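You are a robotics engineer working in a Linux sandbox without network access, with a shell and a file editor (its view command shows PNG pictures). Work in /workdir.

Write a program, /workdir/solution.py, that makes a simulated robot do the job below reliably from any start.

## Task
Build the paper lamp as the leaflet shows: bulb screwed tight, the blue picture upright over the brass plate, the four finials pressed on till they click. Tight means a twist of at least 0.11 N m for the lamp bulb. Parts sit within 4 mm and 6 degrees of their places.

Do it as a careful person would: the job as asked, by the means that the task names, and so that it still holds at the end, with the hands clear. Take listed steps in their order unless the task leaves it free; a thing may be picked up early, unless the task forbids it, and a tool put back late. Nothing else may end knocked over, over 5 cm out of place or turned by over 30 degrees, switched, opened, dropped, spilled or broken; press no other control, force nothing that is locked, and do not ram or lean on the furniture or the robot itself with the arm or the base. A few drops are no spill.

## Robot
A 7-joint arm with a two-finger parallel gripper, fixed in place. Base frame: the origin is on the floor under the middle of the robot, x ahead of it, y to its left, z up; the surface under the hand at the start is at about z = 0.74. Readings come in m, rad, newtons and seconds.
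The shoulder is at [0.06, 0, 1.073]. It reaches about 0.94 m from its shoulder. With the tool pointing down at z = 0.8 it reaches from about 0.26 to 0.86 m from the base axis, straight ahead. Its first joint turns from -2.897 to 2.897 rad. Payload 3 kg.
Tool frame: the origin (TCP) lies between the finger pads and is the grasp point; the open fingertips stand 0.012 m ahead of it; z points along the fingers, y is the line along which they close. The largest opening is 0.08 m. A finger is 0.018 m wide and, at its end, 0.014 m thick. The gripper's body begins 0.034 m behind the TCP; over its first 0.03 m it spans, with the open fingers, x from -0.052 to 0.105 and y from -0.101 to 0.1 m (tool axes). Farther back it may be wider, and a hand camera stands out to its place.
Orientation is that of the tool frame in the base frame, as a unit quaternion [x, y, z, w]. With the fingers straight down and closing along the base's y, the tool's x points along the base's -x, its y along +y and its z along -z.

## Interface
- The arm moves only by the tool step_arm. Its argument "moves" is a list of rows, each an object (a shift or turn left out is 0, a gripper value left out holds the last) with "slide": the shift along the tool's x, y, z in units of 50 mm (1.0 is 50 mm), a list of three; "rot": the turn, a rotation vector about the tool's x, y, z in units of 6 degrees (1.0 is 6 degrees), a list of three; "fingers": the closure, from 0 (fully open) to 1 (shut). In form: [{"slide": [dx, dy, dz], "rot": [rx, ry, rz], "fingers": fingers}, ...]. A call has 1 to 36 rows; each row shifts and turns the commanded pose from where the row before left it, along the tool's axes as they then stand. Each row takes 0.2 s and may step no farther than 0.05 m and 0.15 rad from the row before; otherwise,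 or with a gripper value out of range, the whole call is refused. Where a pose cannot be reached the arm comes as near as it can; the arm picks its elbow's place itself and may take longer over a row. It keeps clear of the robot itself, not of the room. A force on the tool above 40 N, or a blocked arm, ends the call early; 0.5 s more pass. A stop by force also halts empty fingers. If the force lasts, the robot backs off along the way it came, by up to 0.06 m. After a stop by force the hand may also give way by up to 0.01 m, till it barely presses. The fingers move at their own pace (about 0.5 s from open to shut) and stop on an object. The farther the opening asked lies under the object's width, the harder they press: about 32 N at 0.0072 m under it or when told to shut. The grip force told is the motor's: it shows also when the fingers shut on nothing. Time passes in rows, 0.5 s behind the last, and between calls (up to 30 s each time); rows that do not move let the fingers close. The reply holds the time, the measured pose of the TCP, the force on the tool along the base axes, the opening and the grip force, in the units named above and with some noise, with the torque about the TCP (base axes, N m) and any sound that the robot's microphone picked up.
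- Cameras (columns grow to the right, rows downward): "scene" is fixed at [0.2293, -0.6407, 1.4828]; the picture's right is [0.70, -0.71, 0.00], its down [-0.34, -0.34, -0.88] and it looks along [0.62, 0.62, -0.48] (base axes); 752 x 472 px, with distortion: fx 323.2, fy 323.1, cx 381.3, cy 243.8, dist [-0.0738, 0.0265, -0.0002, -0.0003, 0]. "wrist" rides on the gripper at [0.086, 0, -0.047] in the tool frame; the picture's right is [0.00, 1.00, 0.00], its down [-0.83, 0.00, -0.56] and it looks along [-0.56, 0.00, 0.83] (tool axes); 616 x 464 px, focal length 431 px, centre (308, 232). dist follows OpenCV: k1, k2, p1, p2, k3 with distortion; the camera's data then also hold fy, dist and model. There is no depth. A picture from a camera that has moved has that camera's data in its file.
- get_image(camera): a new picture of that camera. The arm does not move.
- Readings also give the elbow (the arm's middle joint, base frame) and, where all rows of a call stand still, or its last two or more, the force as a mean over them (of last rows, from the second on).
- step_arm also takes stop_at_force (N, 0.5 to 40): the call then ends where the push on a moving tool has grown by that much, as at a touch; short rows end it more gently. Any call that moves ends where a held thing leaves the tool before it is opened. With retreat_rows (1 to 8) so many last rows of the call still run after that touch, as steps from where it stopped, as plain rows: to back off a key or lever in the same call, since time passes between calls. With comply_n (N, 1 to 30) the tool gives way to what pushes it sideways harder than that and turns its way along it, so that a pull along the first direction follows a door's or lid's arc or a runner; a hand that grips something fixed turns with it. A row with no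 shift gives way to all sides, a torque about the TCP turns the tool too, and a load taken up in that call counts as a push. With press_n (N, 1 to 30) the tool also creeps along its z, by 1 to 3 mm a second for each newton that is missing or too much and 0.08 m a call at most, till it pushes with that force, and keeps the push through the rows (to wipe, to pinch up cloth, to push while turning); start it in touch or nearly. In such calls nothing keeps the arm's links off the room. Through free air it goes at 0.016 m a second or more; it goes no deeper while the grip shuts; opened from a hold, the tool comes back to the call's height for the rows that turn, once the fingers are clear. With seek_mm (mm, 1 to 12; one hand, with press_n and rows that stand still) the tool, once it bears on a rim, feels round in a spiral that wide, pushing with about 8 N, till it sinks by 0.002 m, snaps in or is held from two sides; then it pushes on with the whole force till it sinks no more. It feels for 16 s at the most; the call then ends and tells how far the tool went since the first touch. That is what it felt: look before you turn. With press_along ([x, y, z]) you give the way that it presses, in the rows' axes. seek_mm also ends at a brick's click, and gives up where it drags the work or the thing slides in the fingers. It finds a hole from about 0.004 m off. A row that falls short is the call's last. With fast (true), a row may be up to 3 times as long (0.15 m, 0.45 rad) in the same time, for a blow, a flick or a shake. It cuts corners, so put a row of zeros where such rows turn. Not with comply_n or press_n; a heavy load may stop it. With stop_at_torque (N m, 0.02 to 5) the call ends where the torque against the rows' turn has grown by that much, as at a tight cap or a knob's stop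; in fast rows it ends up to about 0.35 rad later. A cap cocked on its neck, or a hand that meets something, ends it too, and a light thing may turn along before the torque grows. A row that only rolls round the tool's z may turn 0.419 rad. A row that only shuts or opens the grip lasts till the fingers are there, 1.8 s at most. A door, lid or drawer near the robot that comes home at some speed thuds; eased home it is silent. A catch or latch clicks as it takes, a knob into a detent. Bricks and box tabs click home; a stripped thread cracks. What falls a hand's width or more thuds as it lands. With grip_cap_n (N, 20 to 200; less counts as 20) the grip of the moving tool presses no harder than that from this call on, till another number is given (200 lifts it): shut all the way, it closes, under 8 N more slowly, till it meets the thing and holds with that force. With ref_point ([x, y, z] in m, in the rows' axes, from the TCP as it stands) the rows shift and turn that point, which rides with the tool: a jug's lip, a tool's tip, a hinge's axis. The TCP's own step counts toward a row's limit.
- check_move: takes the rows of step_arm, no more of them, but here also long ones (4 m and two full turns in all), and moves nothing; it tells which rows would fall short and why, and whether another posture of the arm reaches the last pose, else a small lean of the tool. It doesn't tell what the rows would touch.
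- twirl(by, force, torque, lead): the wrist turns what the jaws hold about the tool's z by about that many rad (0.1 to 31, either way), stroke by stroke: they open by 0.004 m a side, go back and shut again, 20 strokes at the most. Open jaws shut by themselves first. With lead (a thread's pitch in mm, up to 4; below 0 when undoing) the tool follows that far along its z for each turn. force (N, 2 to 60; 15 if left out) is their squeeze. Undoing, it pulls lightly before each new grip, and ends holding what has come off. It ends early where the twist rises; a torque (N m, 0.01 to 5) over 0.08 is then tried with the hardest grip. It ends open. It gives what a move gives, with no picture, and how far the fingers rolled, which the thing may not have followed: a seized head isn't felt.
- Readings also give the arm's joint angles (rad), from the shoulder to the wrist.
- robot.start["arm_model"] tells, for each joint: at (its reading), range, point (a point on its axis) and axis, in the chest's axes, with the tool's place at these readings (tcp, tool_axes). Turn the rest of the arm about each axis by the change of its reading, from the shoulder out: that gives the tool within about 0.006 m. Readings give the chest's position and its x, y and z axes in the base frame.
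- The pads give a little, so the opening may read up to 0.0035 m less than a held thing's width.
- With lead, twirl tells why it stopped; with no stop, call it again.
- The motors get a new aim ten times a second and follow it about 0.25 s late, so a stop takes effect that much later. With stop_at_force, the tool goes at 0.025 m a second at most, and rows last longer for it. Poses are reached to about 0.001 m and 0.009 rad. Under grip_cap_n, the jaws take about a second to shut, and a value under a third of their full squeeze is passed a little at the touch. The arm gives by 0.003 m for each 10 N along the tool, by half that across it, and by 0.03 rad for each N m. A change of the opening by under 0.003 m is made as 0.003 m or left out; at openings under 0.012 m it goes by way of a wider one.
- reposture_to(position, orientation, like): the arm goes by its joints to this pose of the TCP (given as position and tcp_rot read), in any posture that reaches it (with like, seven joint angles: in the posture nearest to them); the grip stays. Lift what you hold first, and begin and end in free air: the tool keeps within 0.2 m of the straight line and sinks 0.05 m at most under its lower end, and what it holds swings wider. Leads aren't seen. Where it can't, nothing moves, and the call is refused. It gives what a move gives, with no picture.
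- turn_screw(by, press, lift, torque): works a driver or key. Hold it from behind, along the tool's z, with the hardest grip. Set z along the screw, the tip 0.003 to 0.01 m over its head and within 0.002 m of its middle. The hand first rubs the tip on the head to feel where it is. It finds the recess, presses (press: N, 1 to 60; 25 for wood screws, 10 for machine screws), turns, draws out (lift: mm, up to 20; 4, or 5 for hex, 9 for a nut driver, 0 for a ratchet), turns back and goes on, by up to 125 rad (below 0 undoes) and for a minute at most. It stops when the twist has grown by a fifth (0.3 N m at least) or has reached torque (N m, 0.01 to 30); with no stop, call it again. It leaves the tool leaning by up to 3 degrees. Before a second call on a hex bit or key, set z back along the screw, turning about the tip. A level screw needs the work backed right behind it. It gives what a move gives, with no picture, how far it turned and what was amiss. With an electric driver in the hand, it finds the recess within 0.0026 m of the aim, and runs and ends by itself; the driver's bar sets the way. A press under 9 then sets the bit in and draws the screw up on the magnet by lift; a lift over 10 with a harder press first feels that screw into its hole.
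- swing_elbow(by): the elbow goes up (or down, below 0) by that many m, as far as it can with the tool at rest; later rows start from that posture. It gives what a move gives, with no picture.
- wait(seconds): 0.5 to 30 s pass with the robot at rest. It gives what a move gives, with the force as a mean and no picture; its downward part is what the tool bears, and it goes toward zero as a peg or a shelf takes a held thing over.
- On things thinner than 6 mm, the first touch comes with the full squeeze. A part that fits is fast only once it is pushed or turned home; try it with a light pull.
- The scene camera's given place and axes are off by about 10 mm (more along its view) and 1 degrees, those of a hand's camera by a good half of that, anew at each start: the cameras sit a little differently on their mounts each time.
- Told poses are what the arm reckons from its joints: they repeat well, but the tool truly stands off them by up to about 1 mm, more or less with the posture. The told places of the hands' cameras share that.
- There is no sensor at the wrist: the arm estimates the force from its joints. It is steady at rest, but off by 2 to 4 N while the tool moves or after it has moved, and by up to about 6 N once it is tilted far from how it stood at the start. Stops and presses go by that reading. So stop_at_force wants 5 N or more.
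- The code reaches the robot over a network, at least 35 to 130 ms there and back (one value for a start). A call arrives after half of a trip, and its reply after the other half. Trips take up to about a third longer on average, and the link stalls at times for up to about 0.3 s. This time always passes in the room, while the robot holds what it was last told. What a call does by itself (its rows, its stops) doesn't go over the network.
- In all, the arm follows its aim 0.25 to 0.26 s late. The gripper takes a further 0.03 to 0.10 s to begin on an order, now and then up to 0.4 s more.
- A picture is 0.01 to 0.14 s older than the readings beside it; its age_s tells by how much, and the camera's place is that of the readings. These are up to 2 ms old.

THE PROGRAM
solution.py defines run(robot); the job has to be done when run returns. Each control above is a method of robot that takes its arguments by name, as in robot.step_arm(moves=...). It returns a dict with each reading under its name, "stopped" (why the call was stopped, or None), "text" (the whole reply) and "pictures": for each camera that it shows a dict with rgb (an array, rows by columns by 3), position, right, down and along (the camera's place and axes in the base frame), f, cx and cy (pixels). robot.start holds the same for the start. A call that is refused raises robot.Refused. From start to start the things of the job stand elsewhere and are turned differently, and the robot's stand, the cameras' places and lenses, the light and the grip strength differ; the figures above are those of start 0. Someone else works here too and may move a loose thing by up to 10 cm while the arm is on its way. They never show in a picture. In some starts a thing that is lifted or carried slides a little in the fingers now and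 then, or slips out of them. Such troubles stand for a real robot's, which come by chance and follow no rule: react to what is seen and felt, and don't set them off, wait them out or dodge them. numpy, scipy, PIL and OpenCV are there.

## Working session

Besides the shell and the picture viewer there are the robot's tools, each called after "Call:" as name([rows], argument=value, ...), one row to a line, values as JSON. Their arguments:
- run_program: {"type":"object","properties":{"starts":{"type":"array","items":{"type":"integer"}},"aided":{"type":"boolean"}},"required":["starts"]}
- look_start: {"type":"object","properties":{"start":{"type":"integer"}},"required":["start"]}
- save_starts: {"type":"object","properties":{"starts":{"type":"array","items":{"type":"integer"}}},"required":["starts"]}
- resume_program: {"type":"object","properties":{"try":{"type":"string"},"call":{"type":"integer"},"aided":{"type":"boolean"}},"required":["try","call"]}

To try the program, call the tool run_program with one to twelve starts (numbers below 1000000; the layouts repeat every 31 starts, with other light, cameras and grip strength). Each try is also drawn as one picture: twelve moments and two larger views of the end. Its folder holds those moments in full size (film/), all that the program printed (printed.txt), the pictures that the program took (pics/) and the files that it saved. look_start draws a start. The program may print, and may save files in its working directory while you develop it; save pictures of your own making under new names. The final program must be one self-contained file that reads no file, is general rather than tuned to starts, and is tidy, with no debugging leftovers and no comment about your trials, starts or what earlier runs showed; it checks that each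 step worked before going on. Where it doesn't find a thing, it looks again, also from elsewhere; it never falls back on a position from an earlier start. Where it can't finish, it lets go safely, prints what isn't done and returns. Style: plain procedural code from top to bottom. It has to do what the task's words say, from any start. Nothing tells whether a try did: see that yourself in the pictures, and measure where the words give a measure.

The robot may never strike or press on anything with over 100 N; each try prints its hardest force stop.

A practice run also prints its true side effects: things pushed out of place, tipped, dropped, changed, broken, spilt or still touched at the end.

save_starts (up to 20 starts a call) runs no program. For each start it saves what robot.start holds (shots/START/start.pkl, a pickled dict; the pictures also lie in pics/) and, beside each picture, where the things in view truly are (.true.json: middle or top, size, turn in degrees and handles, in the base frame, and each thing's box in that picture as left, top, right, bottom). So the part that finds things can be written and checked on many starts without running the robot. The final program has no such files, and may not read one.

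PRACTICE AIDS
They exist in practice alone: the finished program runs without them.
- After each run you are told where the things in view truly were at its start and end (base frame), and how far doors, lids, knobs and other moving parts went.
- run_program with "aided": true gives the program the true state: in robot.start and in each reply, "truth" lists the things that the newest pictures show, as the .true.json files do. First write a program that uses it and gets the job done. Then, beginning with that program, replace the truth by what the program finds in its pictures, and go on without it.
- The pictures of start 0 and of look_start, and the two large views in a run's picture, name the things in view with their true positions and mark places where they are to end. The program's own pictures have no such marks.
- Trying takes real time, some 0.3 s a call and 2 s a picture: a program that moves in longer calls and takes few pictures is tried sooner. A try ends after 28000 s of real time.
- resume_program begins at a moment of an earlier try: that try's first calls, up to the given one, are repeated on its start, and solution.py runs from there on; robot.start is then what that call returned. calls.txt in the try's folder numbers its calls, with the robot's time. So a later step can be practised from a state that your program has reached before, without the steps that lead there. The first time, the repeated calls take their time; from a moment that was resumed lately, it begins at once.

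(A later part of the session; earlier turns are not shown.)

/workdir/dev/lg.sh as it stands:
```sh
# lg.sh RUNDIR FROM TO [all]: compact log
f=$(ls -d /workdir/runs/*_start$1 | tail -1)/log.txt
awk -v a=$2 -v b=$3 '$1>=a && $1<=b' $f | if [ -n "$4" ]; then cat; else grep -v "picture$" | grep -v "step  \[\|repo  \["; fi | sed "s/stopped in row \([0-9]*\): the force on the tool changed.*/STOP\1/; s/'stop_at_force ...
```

Call:
run_program(starts=[527,528,529,530,531,532,533,534,535,536,537,538], aided=false)

```text
start 527: the program ran to its end; ended at 822 s after 451 calls; force stops 0; side effects: none; picture: runs/046_start527/film.png
truly, at the start (base frame, m): paper lamp base middle [0.605, -0.013, 0.767], turned 91.0 degrees; lamp post middle [0.7, 0.365, 0.847], turned 0.0 degrees; lamp post middle [0.7, 0.315, 0.847], turned -90.0 degrees; lamp post middle [0.7, 0.265, 0.847], turned 90.0 degrees; lamp post middle [0.7, 0.215, 0.847], turned 180.0 degrees; white lattice panel middle [0.713, -0.27, 0.825], turned -90.0 degrees; white lattice panel middle [0.663, -0.27, 0.825], turned -90.0 degrees; white lattice panel middle [0.617, -0.27, 0.825], turned -90.0 degrees; blue picture panel middle [0.563, -0.27, 0.825], turned -90.0 degrees; lamp top frame middle [0.549, 0.401, 0.769], turned -4.0 degrees; lamp bulb middle [0.487, -0.247, 0.755], turned -71.0 degrees; brass finial middle [0.454, 0.196, 0.749], turned -39.0 degrees; brass finial middle [0.567, 0.148, 0.749], turned 143.0 degrees; brass finial middle [0.68, 0.107, 0.749], turned -169.0 degrees; brass finial middle [0.488, -0.082, 0.749], turned -15.0 degrees
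truly, at the end (base frame, m): paper lamp base middle [0.605, -0.013, 0.767], turned 91.0 degrees; lamp post middle [0.664, 0.048, 0.857], turned -179.0 degrees; lamp post middle [0.544, 0.047, 0.857], turned -90.0 degrees; lamp post middle [0.665, -0.072, 0.857], turned 89.0 degrees; lamp post middle [0.545, -0.073, 0.857], turned 1.0 degrees; white lattice panel middle [0.604, 0.047, 0.853], turned -180.0 degrees; white lattice panel middle [0.544, -0.014, 0.853], turned -89.0 degrees; white lattice panel middle [0.606, -0.073, 0.853], turned 0.0 degrees; blue picture panel middle [0.665, -0.011, 0.853], turned 91.0 degrees; lamp top frame middle [0.604, -0.013, 0.963], turned -89.0 degrees; lamp bulb middle [0.605, -0.013, 0.807], turned 99.0 degrees; brass finial middle [0.664, 0.048, 0.962], turned 92.0 degrees; brass finial middle [0.545, -0.073, 0.962], turned -88.0 degrees; brass finial middle [0.665, -0.072, 0.962], turned -126.0 degrees; brass finial middle [0.544, 0.047, 0.962], turned 88.0 degrees
The lamp is built.

start 528: the program ran to its end; ended at 944 s after 518 calls; force stops 0; side effects: none; picture: runs/046_start528/film.png
truly, at the start (base frame, m): paper lamp base middle [0.729, -0.036, 0.767], turned -73.0 degrees; lamp post middle [0.8, 0.415, 0.847], turned 0.0 degrees; lamp post middle [0.8, 0.365, 0.847], turned -90.0 degrees; lamp post middle [0.8, 0.315, 0.847], turned 90.0 degrees; lamp post middle [0.8, 0.265, 0.847], turned 180.0 degrees; white lattice panel middle [0.813, -0.22, 0.825], turned -90.0 degrees; white lattice panel middle [0.763, -0.22, 0.825], turned -90.0 degrees; white lattice panel middle [0.717, -0.22, 0.825], turned -90.0 degrees; blue picture panel middle [0.663, -0.22, 0.825], turned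 -90.0 degrees; lamp top frame middle [0.678, 0.466, 0.769], turned -74.0 degrees; lamp bulb middle [0.574, 0.203, 0.755], turned 163.0 degrees; brass finial middle [0.717, 0.186, 0.749], turned -13.0 degrees; brass finial middle [0.586, 0.278, 0.749], turned 26.0 degrees; brass finial middle [0.558, 0.01, 0.749], turned -64.0 degrees; brass finial middle [0.619, 0.115, 0.749], turned 31.0 degrees
truly, at the end (base frame, m): paper lamp base middle [0.728, -0.031, 0.767], turned -73.0 degrees; lamp post middle [0.652, 0.009, 0.857], turned -73.0 degrees; lamp post middle [0.688, -0.106, 0.858], turned 18.0 degrees; lamp post middle [0.767, 0.044, 0.858], turned -163.0 degrees; lamp post middle [0.802, -0.07, 0.857], turned 107.0 degrees; white lattice panel middle [0.746, -0.088, 0.853], turned 17.0 degrees; white lattice panel middle [0.785, -0.013, 0.853], turned 107.0 degrees; white lattice panel middle [0.71, 0.026, 0.853], turned -163.0 degrees; blue picture panel middle [0.67, -0.048, 0.853], turned -73.0 degrees; lamp top frame middle [0.728, -0.031, 0.963], turned -73.0 degrees; lamp bulb middle [0.728, -0.031, 0.807], turned 95.0 degrees; brass finial middle [0.767, 0.044, 0.962], turned 106.0 degrees; brass finial middle [0.802, -0.07, 0.962], turned 40.0 degrees; brass finial middle [0.652, 0.009, 0.962], turned 127.0 degrees; brass finial middle [0.688, -0.106, 0.962], turned -124.0 degrees
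The lamp is built.

start 529: the program ran to its end; ended at 994 s after 534 calls; force stops 0; side effects: none; picture: runs/046_start529/film.png
truly, at the start (base frame, m): paper lamp base middle [0.614, 0.057, 0.767], turned 178.0 degrees; lamp post middle [0.75, 0.365, 0.847], turned 0.0 degrees; lamp post middle [0.75, 0.315, 0.847], turned -90.0 degrees; lamp post middle [0.75, 0.265, 0.847], turned 90.0 degrees; lamp post middle [0.75, 0.215, 0.847], turned 180.0 degrees; white lattice panel middle [0.763, -0.27, 0.825], turned -90.0 degrees; white lattice panel middle [0.713, -0.27, 0.825], turned -90.0 degrees; white lattice panel middle [0.667, -0.27, 0.825], turned -90.0 degrees; blue picture panel middle [0.613, -0.27, 0.825], turned -90.0 degrees; lamp top frame middle [0.589, 0.359, 0.769], turned 117.0 degrees; lamp bulb middle [0.736, -0.055, 0.755], turned 132.0 degrees; brass finial middle [0.829, 0.019, 0.749], turned -104.0 degrees; brass finial middle [0.481, -0.205, 0.749], turned -84.0 degrees; brass finial middle [0.802, -0.196, 0.749], turned 126.0 degrees; brass finial middle [0.643, -0.114, 0.749], turned 92.0 degrees
truly, at the end (base frame, m): paper lamp base middle [0.614, 0.056, 0.767], turned 177.0 degrees; lamp post middle [0.551, -0.001, 0.857], turned -3.0 degrees; lamp post middle [0.557, 0.12, 0.857], turned -96.0 degrees; lamp post middle [0.671, -0.006, 0.858], turned 87.0 degrees; lamp post middle [0.677, 0.113, 0.857], turned 177.0 degrees; white lattice panel middle [0.554, 0.059, 0.853], turned -93.0 degrees; white lattice panel middle [0.611, -0.003, 0.853], turned -3.0 degrees; white lattice panel middle [0.674, 0.053, 0.853], turned 87.0 degrees; blue picture panel middle [0.617, 0.116, 0.853],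 turned 177.0 degrees; lamp top frame middle [0.614, 0.057, 0.963], turned 177.0 degrees; lamp bulb middle [0.614, 0.056, 0.807], turned 87.0 degrees; brass finial middle [0.677, 0.113, 0.962], turned 121.0 degrees; brass finial middle [0.551, -0.001, 0.962], turned -110.0 degrees; brass finial middle [0.557, 0.12, 0.962], turned 75.0 degrees; brass finial middle [0.672, -0.006, 0.962], turned -141.0 degrees
Trouble: the fingers did not get hold of the finial.
Trouble: the panel has slid in the fingers.
The lamp is built.

start 530: the program ran to its end; ended at 885 s after 482 calls; force stops 0; side effects: none; picture: runs/046_start530/film.png
truly, at the start (base frame, m): paper lamp base middle [0.77, 0.043, 0.767], turned -98.0 degrees; lamp post middle [0.75, 0.515, 0.847], turned 0.0 degrees; lamp post middle [0.75, 0.465, 0.847], turned -90.0 degrees; lamp post middle [0.75, 0.415, 0.847], turned 90.0 degrees; lamp post middle [0.75, 0.365, 0.847], turned 180.0 degrees; white lattice panel middle [0.763, -0.12, 0.825], turned -90.0 degrees; white lattice panel middle [0.713, -0.12, 0.825], turned -90.0 degrees; white lattice panel middle [0.667, -0.12, 0.825], turned -90.0 degrees; blue picture panel middle [0.613, -0.12, 0.825], turned -90.0 degrees; lamp top frame middle [0.607, 0.472, 0.769], turned 61.0 degrees; lamp bulb middle [0.546, 0.084, 0.755], turned 146.0 degrees; brass finial middle [0.764, 0.18, 0.749], turned -160.0 degrees; brass finial middle [0.727, 0.244, 0.749], turned -5.0 degrees; brass finial middle [0.496, -0.064, 0.749], turned 4.0 degrees; brass finial middle [0.467, -0.125, 0.749], turned 86.0 degrees
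truly, at the end (base frame, m): paper lamp base middle [0.721, 0.075, 0.767], turned -107.0 degrees; lamp post middle [0.645, 0.035, 0.857], turned -17.0 degrees; lamp post middle [0.681, 0.15, 0.857], turned -107.0 degrees; lamp post middle [0.76, -0.001, 0.857], turned 73.0 degrees; lamp post middle [0.795, 0.115, 0.857], turned 164.0 degrees; white lattice panel middle [0.737, 0.132, 0.853], turned 163.0 degrees; white lattice panel middle [0.778, 0.058, 0.853], turned 73.0 degrees; white lattice panel middle [0.703, 0.017, 0.853], turned -17.0 degrees; blue picture panel middle [0.662, 0.091, 0.853], turned -107.0 degrees; lamp top frame middle [0.721, 0.075, 0.963], turned 73.0 degrees; lamp bulb middle [0.721, 0.075, 0.807], turned 101.0 degrees; brass finial middle [0.795, 0.115, 0.962], turned -34.0 degrees; brass finial middle [0.681, 0.15, 0.962], turned 66.0 degrees; brass finial middle [0.645, 0.035, 0.962], turned -127.0 degrees; brass finial middle [0.76, -0.001, 0.962], turned -108.0 degrees
The lamp is built.

start 531: the program ran to its end; ended at 952 s after 496 calls; force stops 0; side effects: none; picture: runs/046_start531/film.png
truly, at the start (base frame, m): paper lamp base middle [0.693, 0.157, 0.767], turned -81.0 degrees; lamp post middle [0.75, 0.515, 0.847], turned 0.0 degrees; lamp post middle [0.75, 0.465, 0.847], turned -90.0 degrees; lamp post middle [0.75, 0.415, 0.847], turned 90.0 degrees; lamp post middle [0.75, 0.365, 0.847], turned 180.0 degrees; white lattice panel middle [0.763, -0.12, 0.825], turned -90.0 degrees; white lattice panel middle [0.713, -0.12, 0.825], turned -90.0 degrees; white lattice panel middle [0.667, -0.12, 0.825], turned -90.0 degrees; blue picture panel middle [0.613, -0.12, 0.825], turned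 -90.0 degrees; lamp top frame middle [0.604, 0.4, 0.769], turned -97.0 degrees; lamp bulb middle [0.491, 0.069, 0.755], turned -37.0 degrees; brass finial middle [0.818, 0.192, 0.749], turned 28.0 degrees; brass finial middle [0.52, 0.209, 0.749], turned -46.0 degrees; brass finial middle [0.55, 0.081, 0.749], turned 116.0 degrees; brass finial middle [0.463, 0.39, 0.749], turned -140.0 degrees
truly, at the end (base frame, m): paper lamp base middle [0.693, 0.157, 0.767], turned -82.0 degrees; lamp post middle [0.642, 0.089, 0.857], turned 8.0 degrees; lamp post middle [0.625, 0.209, 0.858], turned -82.0 degrees; lamp post middle [0.761, 0.107, 0.858], turned 98.0 degrees; lamp post middle [0.744, 0.225, 0.857], turned -172.0 degrees; white lattice panel middle [0.752, 0.167, 0.853], turned 98.0 degrees; white lattice panel middle [0.684, 0.217, 0.853], turned -172.0 degrees; white lattice panel middle [0.702, 0.098, 0.853], turned 8.0 degrees; blue picture panel middle [0.634, 0.15, 0.853], turned -82.0 degrees; lamp top frame middle [0.693, 0.157, 0.963], turned -82.0 degrees; lamp bulb middle [0.693, 0.157, 0.807], turned 104.0 degrees; brass finial middle [0.761, 0.107, 0.962], turned -61.0 degrees; brass finial middle [0.642, 0.089, 0.962], turned -96.0 degrees; brass finial middle [0.625, 0.209, 0.962], turned 90.0 degrees; brass finial middle [0.744, 0.225, 0.962], turned -40.0 degrees
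The lamp is built.

start 532: the program ran to its end; ended at 938 s after 515 calls; force stops 0; side effects: none; picture: runs/046_start532/film.png
truly, at the start (base frame, m): paper lamp base middle [0.637, 0.099, 0.767], turned 138.0 degrees; lamp post middle [0.75, 0.415, 0.847], turned 0.0 degrees; lamp post middle [0.75, 0.365, 0.847], turned -90.0 degrees; lamp post middle [0.75, 0.315, 0.847], turned 90.0 degrees; lamp post middle [0.75, 0.265, 0.847], turned 180.0 degrees; white lattice panel middle [0.763, -0.22, 0.825], turned -90.0 degrees; white lattice panel middle [0.713, -0.22, 0.825], turned -90.0 degrees; white lattice panel middle [0.667, -0.22, 0.825], turned -90.0 degrees; blue picture panel middle [0.613, -0.22, 0.825], turned -90.0 degrees; lamp top frame middle [0.568, 0.409, 0.769], turned -104.0 degrees; lamp bulb middle [0.796, 0.003, 0.755], turned 179.0 degrees; brass finial middle [0.613, -0.117, 0.749], turned -53.0 degrees; brass finial middle [0.688, -0.101, 0.749], turned -9.0 degrees; brass finial middle [0.491, 0.009, 0.749], turned -96.0 degrees; brass finial middle [0.753, -0.103, 0.749], turned -94.0 degrees
truly, at the end (base frame, m): paper lamp base middle [0.636, 0.099, 0.767], turned 139.0 degrees; lamp post middle [0.551, 0.094, 0.857], turned -42.0 degrees; lamp post middle [0.631, 0.184, 0.858], turned -131.0 degrees; lamp post middle [0.642, 0.014, 0.858], turned 49.0 degrees; lamp post middle [0.721, 0.104, 0.857], turned 139.0 degrees; white lattice panel middle [0.591, 0.138, 0.853], turned -131.0 degrees; white lattice panel middle [0.681, 0.059, 0.853], turned 49.0 degrees; white lattice panel middle [0.597, 0.054, 0.853], turned -42.0 degrees; blue picture panel middle [0.675, 0.145, 0.853],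 turned 139.0 degrees; lamp top frame middle [0.636, 0.1, 0.963], turned 139.0 degrees; lamp bulb middle [0.636, 0.099, 0.807], turned 88.0 degrees; brass finial middle [0.551, 0.094, 0.962], turned 136.0 degrees; brass finial middle [0.642, 0.014, 0.962], turned -118.0 degrees; brass finial middle [0.631, 0.184, 0.962], turned 113.0 degrees; brass finial middle [0.721, 0.104, 0.962], turned 49.0 degrees
Trouble: the bulb has moved.
The lamp is built.

start 533: the program ran to its end; ended at 885 s after 463 calls; force stops 0; side effects: none; picture: runs/046_start533/film.png
truly, at the start (base frame, m): paper lamp base middle [0.723, -0.031, 0.767], turned -81.0 degrees; lamp post middle [0.75, 0.415, 0.847], turned 0.0 degrees; lamp post middle [0.75, 0.365, 0.847], turned -90.0 degrees; lamp post middle [0.75, 0.315, 0.847], turned 90.0 degrees; lamp post middle [0.75, 0.265, 0.847], turned 180.0 degrees; white lattice panel middle [0.763, -0.22, 0.825], turned -90.0 degrees; white lattice panel middle [0.713, -0.22, 0.825], turned -90.0 degrees; white lattice panel middle [0.667, -0.22, 0.825], turned -90.0 degrees; blue picture panel middle [0.613, -0.22, 0.825], turned -90.0 degrees; lamp top frame middle [0.612, 0.47, 0.769], turned -6.0 degrees; lamp bulb middle [0.704, -0.316, 0.755], turned -178.0 degrees; brass finial middle [0.764, 0.108, 0.749], turned -118.0 degrees; brass finial middle [0.605, 0.176, 0.749], turned -173.0 degrees; brass finial middle [0.664, 0.173, 0.749], turned -127.0 degrees; brass finial middle [0.56, 0.352, 0.749], turned -78.0 degrees
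truly, at the end (base frame, m): paper lamp base middle [0.723, -0.031, 0.767], turned -81.0 degrees; lamp post middle [0.673, -0.1, 0.858], turned 9.0 degrees; lamp post middle [0.653, 0.018, 0.857], turned -82.0 degrees; lamp post middle [0.791, -0.081, 0.857], turned 100.0 degrees; lamp post middle [0.772, 0.038, 0.857], turned -171.0 degrees; white lattice panel middle [0.733, -0.09, 0.853], turned 9.0 degrees; white lattice panel middle [0.781, -0.022, 0.853], turned 99.0 degrees; white lattice panel middle [0.713, 0.029, 0.853], turned -171.0 degrees; blue picture panel middle [0.663, -0.04, 0.853], turned -81.0 degrees; lamp top frame middle [0.723, -0.031, 0.963], turned -81.0 degrees; lamp bulb middle [0.723, -0.031, 0.807], turned 137.0 degrees; brass finial middle [0.653, 0.018, 0.962], turned 100.0 degrees; brass finial middle [0.791, -0.081, 0.962], turned 32.0 degrees; brass finial middle [0.772, 0.038, 0.962], turned 98.0 degrees; brass finial middle [0.673, -0.1, 0.962], turned -101.0 degrees
The lamp is built.

start 534: the program ran to its end; ended at 899 s after 493 calls; force stops 0; side effects: none; picture: runs/046_start534/film.png
truly, at the start (base frame, m): paper lamp base middle [0.647, 0.042, 0.767], turned -88.0 degrees; lamp post middle [0.7, 0.515, 0.847], turned 0.0 degrees; lamp post middle [0.7, 0.465, 0.847], turned -90.0 degrees; lamp post middle [0.7, 0.415, 0.847], turned 90.0 degrees; lamp post middle [0.7, 0.365, 0.847], turned 180.0 degrees; white lattice panel middle [0.713, -0.12, 0.825], turned -90.0 degrees; white lattice panel middle [0.663, -0.12, 0.825], turned -90.0 degrees; white lattice panel middle [0.617, -0.12, 0.825], turned -90.0 degrees; blue picture panel middle [0.563, -0.12, 0.825], turned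 -90.0 degrees; lamp top frame middle [0.517, 0.419, 0.769], turned 11.0 degrees; lamp bulb middle [0.456, 0.129, 0.755], turned -156.0 degrees; brass finial middle [0.609, 0.222, 0.749], turned 20.0 degrees; brass finial middle [0.65, 0.287, 0.749], turned 173.0 degrees; brass finial middle [0.708, 0.182, 0.749], turned -38.0 degrees; brass finial middle [0.765, 0.179, 0.749], turned 79.0 degrees
truly, at the end (base frame, m): paper lamp base middle [0.645, 0.071, 0.767], turned -82.0 degrees; lamp post middle [0.595, 0.002, 0.858], turned 8.0 degrees; lamp post middle [0.577, 0.121, 0.857], turned -80.0 degrees; lamp post middle [0.713, 0.019, 0.857], turned 98.0 degrees; lamp post middle [0.696, 0.139, 0.858], turned -171.0 degrees; white lattice panel middle [0.653, 0.011, 0.853], turned 8.0 degrees; white lattice panel middle [0.705, 0.08, 0.853], turned 98.0 degrees; white lattice panel middle [0.636, 0.13, 0.853], turned -172.0 degrees; blue picture panel middle [0.586, 0.063, 0.853], turned -82.0 degrees; lamp top frame middle [0.645, 0.071, 0.963], turned -82.0 degrees; lamp bulb middle [0.645, 0.071, 0.807], turned -34.0 degrees; brass finial middle [0.595, 0.002, 0.962], turned -137.0 degrees; brass finial middle [0.577, 0.121, 0.962], turned 122.0 degrees; brass finial middle [0.696, 0.139, 0.962], turned 78.0 degrees; brass finial middle [0.713, 0.019, 0.962], turned -116.0 degrees
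The lamp is built.

start 535: the program ran to its end; ended at 1023 s after 595 calls; force stops 0; side effects: none; picture: runs/046_start535/film.png
truly, at the start (base frame, m): paper lamp base middle [0.542, 0.212, 0.767], turned 77.0 degrees; lamp post middle [0.65, 0.515, 0.847], turned 0.0 degrees; lamp post middle [0.65, 0.465, 0.847], turned -90.0 degrees; lamp post middle [0.65, 0.415, 0.847], turned 90.0 degrees; lamp post middle [0.65, 0.365, 0.847], turned 180.0 degrees; white lattice panel middle [0.663, -0.12, 0.825], turned -90.0 degrees; white lattice panel middle [0.613, -0.12, 0.825], turned -90.0 degrees; white lattice panel middle [0.567, -0.12, 0.825], turned -90.0 degrees; blue picture panel middle [0.513, -0.12, 0.825], turned -90.0 degrees; lamp top frame middle [0.516, 0.529, 0.769], turned 124.0 degrees; lamp bulb middle [0.4, 0.061, 0.755], turned -16.0 degrees; brass finial middle [0.513, -0.006, 0.749], turned 104.0 degrees; brass finial middle [0.554, 0.377, 0.749], turned 139.0 degrees; brass finial middle [0.702, 0.028, 0.749], turned -99.0 degrees
truly, at the end (base frame, m): paper lamp base middle [0.506, 0.213, 0.767], turned 84.0 degrees; lamp post middle [0.441, 0.158, 0.857], turned -6.0 degrees; lamp post middle [0.452, 0.279, 0.858], turned -96.0 degrees; lamp post middle [0.56, 0.147, 0.858], turned 84.0 degrees; lamp post middle [0.572, 0.266, 0.857], turned 174.0 degrees; white lattice panel middle [0.512, 0.273, 0.853], turned 174.0 degrees; white lattice panel middle [0.501, 0.153, 0.853], turned -5.0 degrees; white lattice panel middle [0.447, 0.22, 0.853], turned -96.0 degrees; blue picture panel middle [0.566, 0.207, 0.853], turned 84.0 degrees; lamp top frame middle [0.506, 0.212, 0.963], turned 84.0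 degrees; lamp bulb middle [0.506, 0.213, 0.807], turned 90.0 degrees; brass finial middle [0.441, 0.158, 0.962], turned -96.0 degrees; brass finial middle [0.572, 0.266, 0.962], turned -31.0 degrees; brass finial middle [0.453, 0.278, 0.962], turned 105.0 degrees; brass finial middle [0.56, 0.147, 0.962], turned 64.0 degrees
Trouble: the finial slipped out of the fingers.
Trouble: the finial slipped out of the fingers.
The lamp is built.

start 536: the program ran to its end; ended at 1004 s after 545 calls; force stops 0; side effects: none; picture: runs/046_start536/film.png
truly, at the start (base frame, m): paper lamp base middle [0.65, 0.125, 0.767], turned 96.0 degrees; lamp post middle [0.75, 0.415, 0.847], turned 0.0 degrees; lamp post middle [0.75, 0.365, 0.847], turned -90.0 degrees; lamp post middle [0.75, 0.315, 0.847], turned 90.0 degrees; lamp post middle [0.75, 0.265, 0.847], turned 180.0 degrees; white lattice panel middle [0.763, -0.22, 0.825], turned -90.0 degrees; white lattice panel middle [0.713, -0.22, 0.825], turned -90.0 degrees; white lattice panel middle [0.667, -0.22, 0.825], turned -90.0 degrees; blue picture panel middle [0.613, -0.22, 0.825], turned -90.0 degrees; lamp top frame middle [0.576, 0.449, 0.769], turned -129.0 degrees; lamp bulb middle [0.532, -0.207, 0.755], turned 83.0 degrees; brass finial middle [0.663, 0.281, 0.749], turned 40.0 degrees; brass finial middle [0.775, 0.07, 0.749], turned 142.0 degrees; brass finial middle [0.499, 0.149, 0.749], turned -110.0 degrees; brass finial middle [0.54, 0.261, 0.749], turned -58.0 degrees
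truly, at the end (base frame, m): paper lamp base middle [0.651, 0.124, 0.767], turned 95.0 degrees; lamp post middle [0.596, 0.059, 0.857], turned 5.0 degrees; lamp post middle [0.587, 0.178, 0.858], turned -85.0 degrees; lamp post middle [0.716, 0.069, 0.858], turned 95.0 degrees; lamp post middle [0.706, 0.189, 0.857], turned -175.0 degrees; white lattice panel middle [0.647, 0.184, 0.853], turned -175.0 degrees; white lattice panel middle [0.592, 0.119, 0.853], turned -85.0 degrees; white lattice panel middle [0.657, 0.064, 0.853], turned 5.0 degrees; blue picture panel middle [0.711, 0.128, 0.853], turned 95.0 degrees; lamp top frame middle [0.651, 0.124, 0.963], turned -85.0 degrees; lamp bulb middle [0.651, 0.124, 0.807], turned 103.0 degrees; brass finial middle [0.587, 0.178, 0.962], turned 123.0 degrees; brass finial middle [0.706, 0.189, 0.962], turned 64.0 degrees; brass finial middle [0.715, 0.069, 0.962], turned -66.0 degrees; brass finial middle [0.596, 0.059, 0.962], turned -106.0 degrees
Trouble: the bulb has moved.
Trouble: the frame slipped out of the fingers.
The lamp is built.

start 537: the program ran to its end; ended at 813 s after 434 calls; force stops 0; side effects: none; picture: runs/046_start537/film.png
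truly, at the start (base frame, m): paper lamp base middle [0.663, 0.157, 0.767], turned 14.0 degrees; lamp post middle [0.7, 0.465, 0.847], turned 0.0 degrees; lamp post middle [0.7, 0.415, 0.847], turned -90.0 degrees; lamp post middle [0.7, 0.365, 0.847], turned 90.0 degrees; lamp post middle [0.7, 0.315, 0.847], turned 180.0 degrees; white lattice panel middle [0.713, -0.17, 0.825], turned -90.0 degrees; white lattice panel middle [0.663, -0.17, 0.825], turned -90.0 degrees; white lattice panel middle [0.617, -0.17, 0.825], turned -90.0 degrees; blue picture panel middle [0.563, -0.17, 0.825], turned -90.0 degrees; lamp top frame middle [0.546, 0.461, 0.769], turned 133.0 degrees; lamp bulb middle [0.497, -0.193, 0.755], turned -36.0 degrees; brass finial middle [0.489, 0.153, 0.749], turned -1.0 degrees; brass finial middle [0.561, -0.046, 0.749], turned 63.0 degrees; brass finial middle [0.603, 0.315, 0.749], turned -91.0 degrees; brass finial middle [0.522, -0.114, 0.749], turned -118.0 degrees
truly, at the end (base frame, m): paper lamp base middle [0.663, 0.157, 0.767], turned 14.0 degrees; lamp post middle [0.619, 0.084, 0.857], turned 14.0 degrees; lamp post middle [0.59, 0.201, 0.858], turned -76.0 degrees; lamp post middle [0.736, 0.113, 0.858], turned 104.0 degrees; lamp post middle [0.706, 0.23, 0.857], turned -166.0 degrees; white lattice panel middle [0.721, 0.172, 0.853], turned 104.0 degrees; white lattice panel middle [0.649, 0.215, 0.853], turned -166.0 degrees; white lattice panel middle [0.605, 0.142, 0.853], turned -76.0 degrees; blue picture panel middle [0.679, 0.099, 0.853], turned 14.0 degrees; lamp top frame middle [0.663, 0.157, 0.963], turned 14.0 degrees; lamp bulb middle [0.663, 0.157, 0.807], turned 123.0 degrees; brass finial middle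 [0.736, 0.113, 0.962], turned -76.0 degrees; brass finial middle [0.706, 0.23, 0.962], turned 107.0 degrees; brass finial middle [0.619, 0.084, 0.962], turned -101.0 degrees; brass finial middle [0.59, 0.201, 0.962], turned 155.0 degrees
The lamp is built.

start 538: the program ran to its end; ended at 950 s after 529 calls; force stops 2, the hardest at 40 N; side effects: none; picture: runs/046_start538/film.png
truly, at the start (base frame, m): paper lamp base middle [0.661, -0.007, 0.767], turned -6.0 degrees; lamp post middle [0.65, 0.465, 0.847], turned 0.0 degrees; lamp post middle [0.65, 0.415, 0.847], turned -90.0 degrees; lamp post middle [0.65, 0.365, 0.847], turned 90.0 degrees; lamp post middle [0.65, 0.315, 0.847], turned 180.0 degrees; white lattice panel middle [0.663, -0.17, 0.825], turned -90.0 degrees; white lattice panel middle [0.613, -0.17, 0.825], turned -90.0 degrees; white lattice panel middle [0.567, -0.17, 0.825], turned -90.0 degrees; blue picture panel middle [0.513, -0.17, 0.825], turned -90.0 degrees; lamp top frame middle [0.488, 0.545, 0.769], turned -84.0 degrees; lamp bulb middle [0.687, 0.171, 0.755], turned 85.0 degrees; brass finial middle [0.586, 0.172, 0.749], turned -115.0 degrees; brass finial middle [0.438, -0.14, 0.749], turned 115.0 degrees; brass finial middle [0.473, -0.025, 0.749], turned 68.0 degrees; brass finial middle [0.582, 0.273, 0.749], turned -45.0 degrees
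truly, at the end (base frame, m): paper lamp base middle [0.656, 0.022, 0.767], turned 1.0 degrees; lamp post middle [0.595, 0.081, 0.858], turned -89.0 degrees; lamp post middle [0.597, -0.039, 0.857], turned 2.0 degrees; lamp post middle [0.717, -0.036, 0.858], turned 90.0 degrees; lamp post middle [0.715, 0.084, 0.857], turned -179.0 degrees; white lattice panel middle [0.717, 0.024, 0.853], turned 91.0 degrees; white lattice panel middle [0.655, 0.083, 0.853], turned -179.0 degrees; white lattice panel middle [0.596, 0.021, 0.853], turned -89.0 degrees; blue picture panel middle [0.658, -0.037, 0.853], turned 1.0 degrees; lamp top frame middle [0.656, 0.022, 0.963], turned -179.0 degrees; brass finial middle [0.717, -0.036, 0.962], turned -74.0 degrees; brass finial middle [0.597, -0.039, 0.962], turned -113.0 degrees; brass finial middle [0.595, 0.081, 0.962], turned 144.0 degrees; brass finial middle [0.715, 0.084, 0.962], turned 95.0 degrees
Trouble: the post has slid down to its peg.
Trouble: the fingers did not get hold of the finial.
The lamp is built.
```

View /workdir/runs/046_start538/film.png

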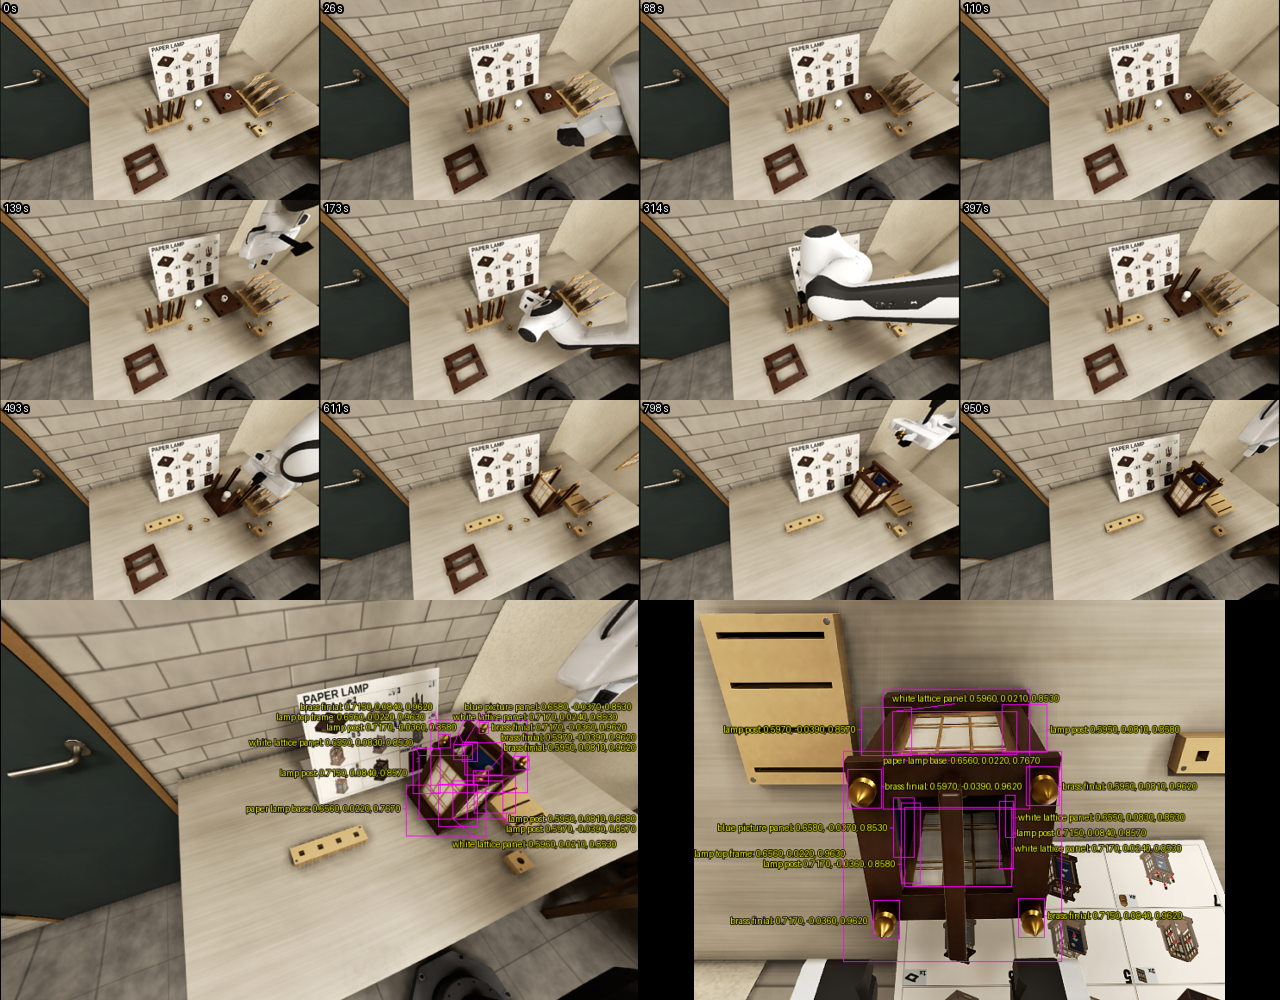

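```bash
cd /workdir/runs/046_start538; ls . film; ls pics | wc -l; head -5 calls.txt; grep -n -i -E "40 N|force on|stopp|twirl" calls.txt | cut -c1-200 | head -40
```

```text
.:
calls.txt
film
film.png
pics
printed.txt
solution.py

film:
00_0s.png
01_26s.png
02_88s.png
03_110s.png
04_139s.png
05_173s.png
06_314s.png
07_397s.png
08_493s.png
09_611s.png
10_798s.png
11_950s.png
158
1 1.0 s step_arm
2 5.4 s reposture_to
3 6.7 s wait
4 6.8 s get_image
5 8.8 s reposture_to
101:101 266.2 s twirl
```

```bash
cd /workdir; cp solution.py final_046.py; mkdir -p keep; mv final_046.py keep/; cp -r src keep/src_046; cat src/*.py dev/log.py > solution.py
```

```text
(no output)
```

Call:
run_program(starts=[538,535,529], aided=true)

```text
start 538: the program ran to its end; ended at 954 s after 535 calls; force stops 0; side effects: none; picture: runs/047_start538/film.png
truly, at the start (base frame, m): paper lamp base middle [0.661, -0.007, 0.767], turned -6.0 degrees; lamp post middle [0.65, 0.465, 0.847], turned 0.0 degrees; lamp post middle [0.65, 0.415, 0.847], turned -90.0 degrees; lamp post middle [0.65, 0.365, 0.847], turned 90.0 degrees; lamp post middle [0.65, 0.315, 0.847], turned 180.0 degrees; white lattice panel middle [0.663, -0.17, 0.825], turned -90.0 degrees; white lattice panel middle [0.613, -0.17, 0.825], turned -90.0 degrees; white lattice panel middle [0.567, -0.17, 0.825], turned -90.0 degrees; blue picture panel middle [0.513, -0.17, 0.825], turned -90.0 degrees; lamp top frame middle [0.488, 0.545, 0.769], turned -84.0 degrees; lamp bulb middle [0.687, 0.171, 0.755], turned 85.0 degrees; brass finial middle [0.586, 0.172, 0.749], turned -115.0 degrees; brass finial middle [0.438, -0.14, 0.749], turned 115.0 degrees; brass finial middle [0.473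, -0.025, 0.749], turned 68.0 degrees; brass finial middle [0.582, 0.273, 0.749], turned -45.0 degrees
truly, at the end (base frame, m): paper lamp base middle [0.655, 0.022, 0.767], turned 1.0 degrees; lamp post middle [0.594, 0.081, 0.857], turned -90.0 degrees; lamp post middle [0.596, -0.039, 0.858], turned 1.0 degrees; lamp post middle [0.716, -0.038, 0.857], turned 90.0 degrees; lamp post middle [0.714, 0.082, 0.858], turned -180.0 degrees; white lattice panel middle [0.716, 0.022, 0.853], turned 91.0 degrees; white lattice panel middle [0.655, 0.081, 0.853], turned -180.0 degrees; white lattice panel middle [0.595, 0.021, 0.853], turned -89.0 degrees; blue picture panel middle [0.656, -0.039, 0.853], turned 1.0 degrees; lamp top frame middle [0.654, 0.021, 0.963], turned -179.0 degrees; brass finial middle [0.594, 0.081, 0.962], turned 117.0 degrees; brass finial middle [0.716, -0.038, 0.962], turned -92.0 degrees; brass finial middle [0.596, -0.039, 0.962], turned -84.0 degrees; brass finial middle [0.714, 0.082, 0.962], turned 94.0 degrees
375 Trouble: the post has slid down to its peg.
678 Trouble: the fingers did not get hold of the frame.
954 The lamp is built.

start 535: the program ran to its end; ended at 897 s after 506 calls; force stops 0; side effects: none; picture: runs/047_start535/film.png
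truly, at the start (base frame, m): paper lamp base middle [0.542, 0.212, 0.767], turned 77.0 degrees; lamp post middle [0.65, 0.515, 0.847], turned 0.0 degrees; lamp post middle [0.65, 0.465, 0.847], turned -90.0 degrees; lamp post middle [0.65, 0.415, 0.847], turned 90.0 degrees; lamp post middle [0.65, 0.365, 0.847], turned 180.0 degrees; white lattice panel middle [0.663, -0.12, 0.825], turned -90.0 degrees; white lattice panel middle [0.613, -0.12, 0.825], turned -90.0 degrees; white lattice panel middle [0.567, -0.12, 0.825], turned -90.0 degrees; blue picture panel middle [0.513, -0.12, 0.825], turned -90.0 degrees; lamp top frame middle [0.516, 0.529, 0.769], turned 124.0 degrees; lamp bulb middle [0.4, 0.061, 0.755], turned -16.0 degrees; brass finial middle [0.513, -0.006, 0.749], turned 104.0 degrees; brass finial middle [0.554, 0.377, 0.749], turned 139.0 degrees; brass finial middle [0.702, 0.028, 0.749], turned -99.0 degrees
truly, at the end (base frame, m): paper lamp base middle [0.505, 0.212, 0.767], turned 84.0 degrees; lamp post middle [0.439, 0.158, 0.857], turned -6.0 degrees; lamp post middle [0.452, 0.277, 0.857], turned -96.0 degrees; lamp post middle [0.559, 0.146, 0.857], turned 83.0 degrees; lamp post middle [0.572, 0.265, 0.857], turned 174.0 degrees; white lattice panel middle [0.512, 0.272, 0.853], turned 174.0 degrees; white lattice panel middle [0.499, 0.152, 0.853], turned -6.0 degrees; white lattice panel middle [0.446, 0.219, 0.853], turned -96.0 degrees; blue picture panel middle [0.565, 0.206, 0.853], turned 84.0 degrees; lamp top frame middle [0.505, 0.211, 0.963], turned 84.0 degrees; lamp bulb middle [0.505, 0.212, 0.807], turned 91.0 degrees; brass finial middle [0.439, 0.158, 0.962], turned -99.0 degrees; brass finial middle [0.572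, 0.265, 0.962], turned -31.0 degrees; brass finial middle [0.452, 0.277, 0.962], turned 112.0 degrees; brass finial middle [0.558, 0.146, 0.962], turned -76.0 degrees
897 The lamp is built.

start 529: the program ran to its end; ended at 915 s after 472 calls; force stops 0; side effects: none; picture: runs/047_start529/film.png
truly, at the start (base frame, m): paper lamp base middle [0.614, 0.057, 0.767], turned 178.0 degrees; lamp post middle [0.75, 0.365, 0.847], turned 0.0 degrees; lamp post middle [0.75, 0.315, 0.847], turned -90.0 degrees; lamp post middle [0.75, 0.265, 0.847], turned 90.0 degrees; lamp post middle [0.75, 0.215, 0.847], turned 180.0 degrees; white lattice panel middle [0.763, -0.27, 0.825], turned -90.0 degrees; white lattice panel middle [0.713, -0.27, 0.825], turned -90.0 degrees; white lattice panel middle [0.667, -0.27, 0.825], turned -90.0 degrees; blue picture panel middle [0.613, -0.27, 0.825], turned -90.0 degrees; lamp top frame middle [0.589, 0.359, 0.769], turned 117.0 degrees; lamp bulb middle [0.736, -0.055, 0.755], turned 132.0 degrees; brass finial middle [0.829, 0.019, 0.749], turned -104.0 degrees; brass finial middle [0.481, -0.205, 0.749], turned -84.0 degrees; brass finial middle [0.802, -0.196, 0.749], turned 126.0 degrees; brass finial middle [0.643, -0.114, 0.749], turned 92.0 degrees
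truly, at the end (base frame, m): paper lamp base middle [0.614, 0.056, 0.767], turned 177.0 degrees; lamp post middle [0.551, 0.0, 0.857], turned -3.0 degrees; lamp post middle [0.558, 0.12, 0.858], turned -93.0 degrees; lamp post middle [0.671, -0.006, 0.858], turned 87.0 degrees; lamp post middle [0.677, 0.114, 0.857], turned 177.0 degrees; white lattice panel middle [0.554, 0.059, 0.853], turned -93.0 degrees; white lattice panel middle [0.611, -0.003, 0.853], turned -3.0 degrees; white lattice panel middle [0.675, 0.053, 0.853], turned 87.0 degrees; blue picture panel middle [0.618, 0.116, 0.853], turned 177.0 degrees; lamp top frame middle [0.614, 0.056, 0.963], turned 177.0 degrees; brass finial middle [0.677, 0.114, 0.962], turned 116.0 degrees; brass finial middle [0.551, -0.001, 0.962], turned -112.0 degrees; brass finial middle [0.558, 0.119, 0.962], turned 140.0 degrees; brass finial middle [0.671, -0.006, 0.962], turned -135.0 degrees
915 The lamp is built.
```

```bash
cd /workdir; cp keep/final_046.py solution.py; cd runs/046_start538; awk '{printf "%s:%s%s ", $1, $2, ($4=="step_arm"?"s":$4=="reposture_to"?"R":$4=="wait"?"w":$4=="get_image"?"P":$4)} END{print ""}' calls.txt | fold -w 220 | tail -n 26; ls pics | tail -50 | tr '\n' ' '
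```

```text
1:1.0s 2:5.4R 3:6.7w 4:6.8P 5:8.8R 6:10.1w 7:10.2P 8:12.4R 9:13.7w 10:13.7P 11:15.2R 12:16.5w 13:16.6P 14:18.8R 15:20.1w 16:20.2P 17:21.8R 18:23.1w 19:23.2P 20:25.7R 21:27.0w 22:27.1P 23:34.8R 24:36.1w 25:36.2P 26:39.5R 
27:40.7w 28:40.9P 29:44.2R 30:45.5w 31:45.5P 32:48.3R 33:49.6w 34:49.7P 35:52.4R 36:53.7w 37:53.8P 38:87.9R 39:89.2w 40:89.2P 41:91.6R 42:92.9w 43:93.0P 44:96.7R 45:98.0w 46:98.0P 47:100.8R 48:103.0R 49:104.3w 50:104.3P 
51:110.1s 52:113.3R 53:114.5s 54:115.8w 55:115.9P 56:116.9s 57:119.1s 58:120.1s 59:120.9s 60:122.5s 61:124.1R 62:125.9s 63:128.6s 64:130.1s 65:132.0s 66:133.7s 67:135.3s 68:137.7R 69:139.0w 70:139.1P 71:141.6s 72:145.2R 
73:146.5w 74:146.6P 75:147.8s 76:150.0s 77:151.5s 78:153.1s 79:154.8s 80:156.7R 81:158.6R 82:159.6s 83:160.8w 84:160.9P 85:162.5s 86:163.3s 87:164.1s 88:164.9s 89:169.4s 90:170.8s 91:171.8s 92:173.4s 93:176.3R 94:177.6w 
95:177.7P 96:178.7s 97:183.7R 98:185.0w 99:185.1P 100:188.8s 101:266.2twirl 102:267.0s 103:268.2s 104:271.0s 105:273.4R 106:274.7w 107:274.8P 108:275.9s 109:278.8s 110:279.8s 111:281.4s 112:282.4s 113:284.6R 114:285.9w 1
15:285.9P 116:288.2s 117:289.0s 118:289.8s 119:290.6s 120:295.7s 121:297.8s 122:298.8s 123:300.1s 124:303.1R 125:304.3w 126:304.4P 127:306.7s 128:309.0R 129:310.2w 130:310.3P 131:311.5s 132:313.7s 133:314.7s 134:316.3s 1
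35:318.9s 136:320.8R 137:322.8s 138:324.1w 139:324.2P 140:325.7s 141:326.5s 142:327.3s 143:328.1s 144:333.1s 145:335.3s 146:336.3s 147:337.9s 148:341.1R 149:342.3w 150:342.4P 151:344.4s 152:346.7R 153:348.0w 154:348.1P 1
55:349.1s 156:351.3s 157:352.3s 158:353.9s 159:354.9s 160:355.7R 161:357.0w 162:357.1P 163:358.9s 164:359.7s 165:360.4s 166:361.2s 167:365.3s 168:367.3s 169:368.3s 170:376.0s 171:377.2s 172:378.2s 173:379.0s 174:379.8s 1
75:380.6s 176:384.5s 177:387.2s 178:388.2s 179:389.8s 180:393.5R 181:394.8w 182:394.9P 183:396.8R 184:398.1w 185:398.2P 186:400.3R 187:401.6w 188:401.7P 189:403.2R 190:404.5w 191:404.6P 192:406.8R 193:408.1w 194:408.2P 1
95:409.6R 196:410.9w 197:411.0P 198:413.5R 199:414.8w 200:414.9P 201:420.2R 202:421.5w 203:421.6P 204:425.2R 205:426.5w 206:426.6P 207:428.5s 208:432.8R 209:434.1w 210:434.1P 211:435.2s 212:437.4s 213:438.4s 214:440.0s 2
15:442.5s 216:445.0R 217:447.0s 218:448.3w 219:448.4P 220:449.9s 221:450.7s 222:451.5s 223:452.3s 224:457.3s 225:459.3s 226:460.2s 227:461.8s 228:463.5R 229:464.8w 230:464.9P 231:466.6s 232:468.5R 233:469.8w 234:469.9P 2
35:470.9s 236:473.1s 237:474.1s 238:475.7s 239:477.4s 240:481.3R 241:482.5s 242:483.8w 243:483.9P 244:485.4s 245:486.1s 246:486.9s 247:487.7s 248:492.7s 249:494.6s 250:495.4s 251:497.0s 252:500.2R 253:501.4w 254:501.5P 2
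55:502.9s 256:505.4R 257:506.4s 258:508.6s 259:509.6s 260:511.1s 261:512.5w 262:512.5P 263:515.3s 264:520.0R 265:521.0s 266:522.3w 267:522.4P 268:524.2s 269:525.0s 270:525.8s 271:526.5s 272:531.5s 273:538.9s 274:542.8s 2
75:543.8s 276:545.5s 277:548.6R 278:549.9w 279:549.9P 280:551.1s 281:554.5R 282:555.5s 283:557.7s 284:558.7s 285:560.3s 286:561.6w 287:561.7P 288:564.4s 289:567.9R 290:568.9s 291:570.2w 292:570.3P 293:571.7s 294:572.5s 2
95:573.3s 296:574.1s 297:579.1s 298:586.5s 299:590.9s 300:591.9s 301:593.4s 302:595.0R 303:596.2w 304:596.3P 305:597.4s 306:600.8R 307:601.8s 308:604.0s 309:605.0s 310:606.6s 311:607.9w 312:608.0P 313:610.7s 314:612.2R 3
15:613.2s 316:614.5w 317:614.6P 318:616.3s 319:617.1s 320:617.9s 321:618.7s 322:621.9s 323:623.0s 324:623.8s 325:624.6s 326:625.4s 327:626.2s 328:628.6s 329:629.9s 330:630.8s 331:631.6s 332:632.4s 333:633.2s 334:637.2s 3
35:644.8s 336:648.4s 337:649.3s 338:650.9s 339:653.9R 340:655.2w 341:655.3P 342:656.5s 343:658.9R 344:659.9s 345:662.1s 346:663.0s 347:664.6s 348:665.9w 349:666.0P 350:668.7s 351:671.4R 352:672.4s 353:673.7w 354:673.8P 3
55:675.5s 356:676.2s 357:677.0s 358:677.8s 359:683.0s 360:690.4s 361:693.8s 362:694.7s 363:696.3s 364:697.8R 365:699.1w 366:699.2P 367:700.6s 368:702.8R 369:704.1w 370:704.2P 371:705.3s 372:707.5s 373:708.5s 374:710.0s 3
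75:712.5s 376:715.4R 377:716.7w 378:716.8P 379:719.1s 380:719.9s 381:720.7s 382:721.5s 383:726.7s 384:729.8s 385:730.8s 386:732.4s 387:733.7R 388:735.0w 389:735.1P 390:738.2s 391:742.2R 392:744.0s 393:745.3w 394:745.4P 3
95:746.4s 396:748.4s 397:749.4s 398:751.0s 399:753.8s 400:755.5R 401:757.2R 402:758.2s 403:759.5w 404:759.6P 405:761.2s 406:762.0s 407:762.8s 408:763.6s 409:768.2s 410:769.8s 411:772.2s 412:773.2s 413:774.8s 414:776.4s 4
15:778.4R 416:779.9R 417:781.7s 418:783.0w 419:783.1P 420:784.1s 421:786.3s 422:787.3s 423:788.9s 424:792.2s 425:793.6R 426:795.0R 427:796.4R 428:797.7R 429:799.1s 430:800.4w 431:800.5P 432:802.1s 433:802.9s 434:803.7s 4
35:804.5s 436:809.1s 437:810.7s 438:813.8s 439:814.8s 440:816.3s 441:817.5s 442:819.1s 443:821.9R 444:824.1s 445:825.4w 446:825.5P 447:826.5s 448:828.8s 449:829.6s 450:830.8s 451:832.4s 452:837.6R 453:838.9w 454:839.0P 4
55:841.0R 456:842.3w 457:842.4P 458:844.5R 459:845.8w 460:845.9P 461:848.1R 462:849.4w 463:849.4P 464:850.9R 465:852.2w 466:852.3P 467:854.5R 468:855.8w 469:855.9P 470:858.4R 471:859.7w 472:859.8P 473:861.6s 474:865.2R 4
75:868.5R 476:869.9s 477:871.2w 478:871.3P 479:872.4s 480:874.6s 481:875.5s 482:877.1s 483:879.8s 484:881.5R 485:883.3R 486:884.3s 487:885.6w 488:885.7P 489:887.3s 490:888.3s 491:889.1s 492:889.9s 493:894.5s 494:896.1s 4
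95:897.8s 496:899.9s 497:900.9s 498:902.2s 499:903.2s 500:904.8s 501:906.5R 502:908.2R 503:910.4s 504:911.7w 505:911.8P 506:912.9s 507:915.0s 508:916.0s 509:917.6s 510:920.4s 511:921.8R 512:923.4R 513:925.6R 514:926.8s 5
15:928.1w 516:928.1P 517:929.9s 518:930.7s 519:931.6s 520:932.4s 521:937.6s 522:939.1s 523:941.2s 524:942.1s 525:943.7s 526:945.8s 527:948.5R 528:949.7w 529:949.8P 
355_wrist.json 355_wrist.png 380_wrist.json 380_wrist.png 388_wrist.json 388_wrist.png 393_wrist.json 393_wrist.png 406_wrist.json 406_wrist.png 410_wrist.json 410_wrist.png 418_wrist.json 418_wrist.png 430_wrist.json 430_wrist.png 435_wrist.json 435_wrist.png 446_wrist.json 446_wrist.png 461_wrist.json 461_wrist.png 474_wrist.json 474_wrist.png 489_wrist.json 489_wrist.png 497_wrist.json 497_wrist.png 501_wrist.json 501_wrist.png 504_wrist.json 504_wrist.png 507_wrist.json 507_wrist.png 510_wrist.json 510_wrist.png 513_wrist.json 513_wrist.png 516_wrist.json 516_wrist.png 522_wrist.json 522_wrist.png 533_wrist.json 533_wrist.png 550_wrist.json 550_wrist.png 561_wrist.json 561_wrist.png 575_wrist.json 575_wrist.png 
```

```bash
cd /workdir; bash dev/lg.sh 538 660 682 all | head -40; cat dev/res.py | head -30
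```

```text
 660.5 #352 step [649.2 -39. 970.2] F [ 0. -2. -2.] g 29.6 
 661.9 #353 repo [ 566.9 21.4 1134.5] F [ 1. -2. -0.] g 29.6 
 664.8 #355 picture
 664.8 follow base True [(0.92, 1302)] e-t [1.19 0.26 0.11] dyaw -0.3 tilt 0.0 true 0
 664.8 sits panel:0 True (1.0, 128)
 664.8 TAKE frame at [489.23 546.08 739.99] lean 0 skew 0 w 40
 664.8 #356 step [ 567. 21.2 1134.8] F [ 1. -1. 0.] g 39.7 
 666.3 #357 repo [490. 545.9 857.4] F [-0. -1. -0.] g 39.7 
 670.5 #359 picture
 670.5 follow frame True [(0.82, 1112)] e-t [ 0.89 0.93 -0.03] dyaw 179.7 tilt 0.0 true 0
 670.5 #360 step [488.6 545.4 823.2] F [-1. -1. 1.] g 39.7 
 672.4 #361 step {saf: 10} [489.2 546.4 787.8] F [-0. -2. 1.] g 39.7 
 674.6 #362 step [489.1 546.4 787.7] F [-0. -2. 0.] g 0.0 
 675.6 #363 step [488.6 545.5 787.5] F [ 0. -2. -0.] g 40.1 
 676.6 #364 step [489.2 545.4 857.7] F [-1. -1. -0.] g 40.1 
 677.8 PRINT Trouble: the fingers did not get hold of the frame.
 677.8 #365 repo [ 442.6 188.5 1210.5] F [-2. -3. 1.] g 40.1 

def resume(robot,d,n):
    import glob
    d=sorted(glob.glob('/workdir/runs/0*_start%d'%d))[0] if isinstance(d,int) else '/workdir/runs/'+d
    s=pickle.load(open(d+'/stock.pk','rb')); v=pickle.load(open(d+'/v%03d.pkl'%n,'rb')); st=v['state']
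    load_arm(s['start']); WORLD.update(st['WORLD']); BUILT.update(st['BUILT']); CAMERA.update(st['CAMERA']); HOMES.update(st.get('HOMES',{})); STATE['snapped']=False
    STATE.update(robot=_Robot(robot),reply=v['read'],load=st['load'],ground=s['ground'],picture=s['picture'],width=v['read']['grip_width'])
    STATE.update(st.get('STATE',{})); STATE.setdefault('aim',measured()); _N[0]=n
```

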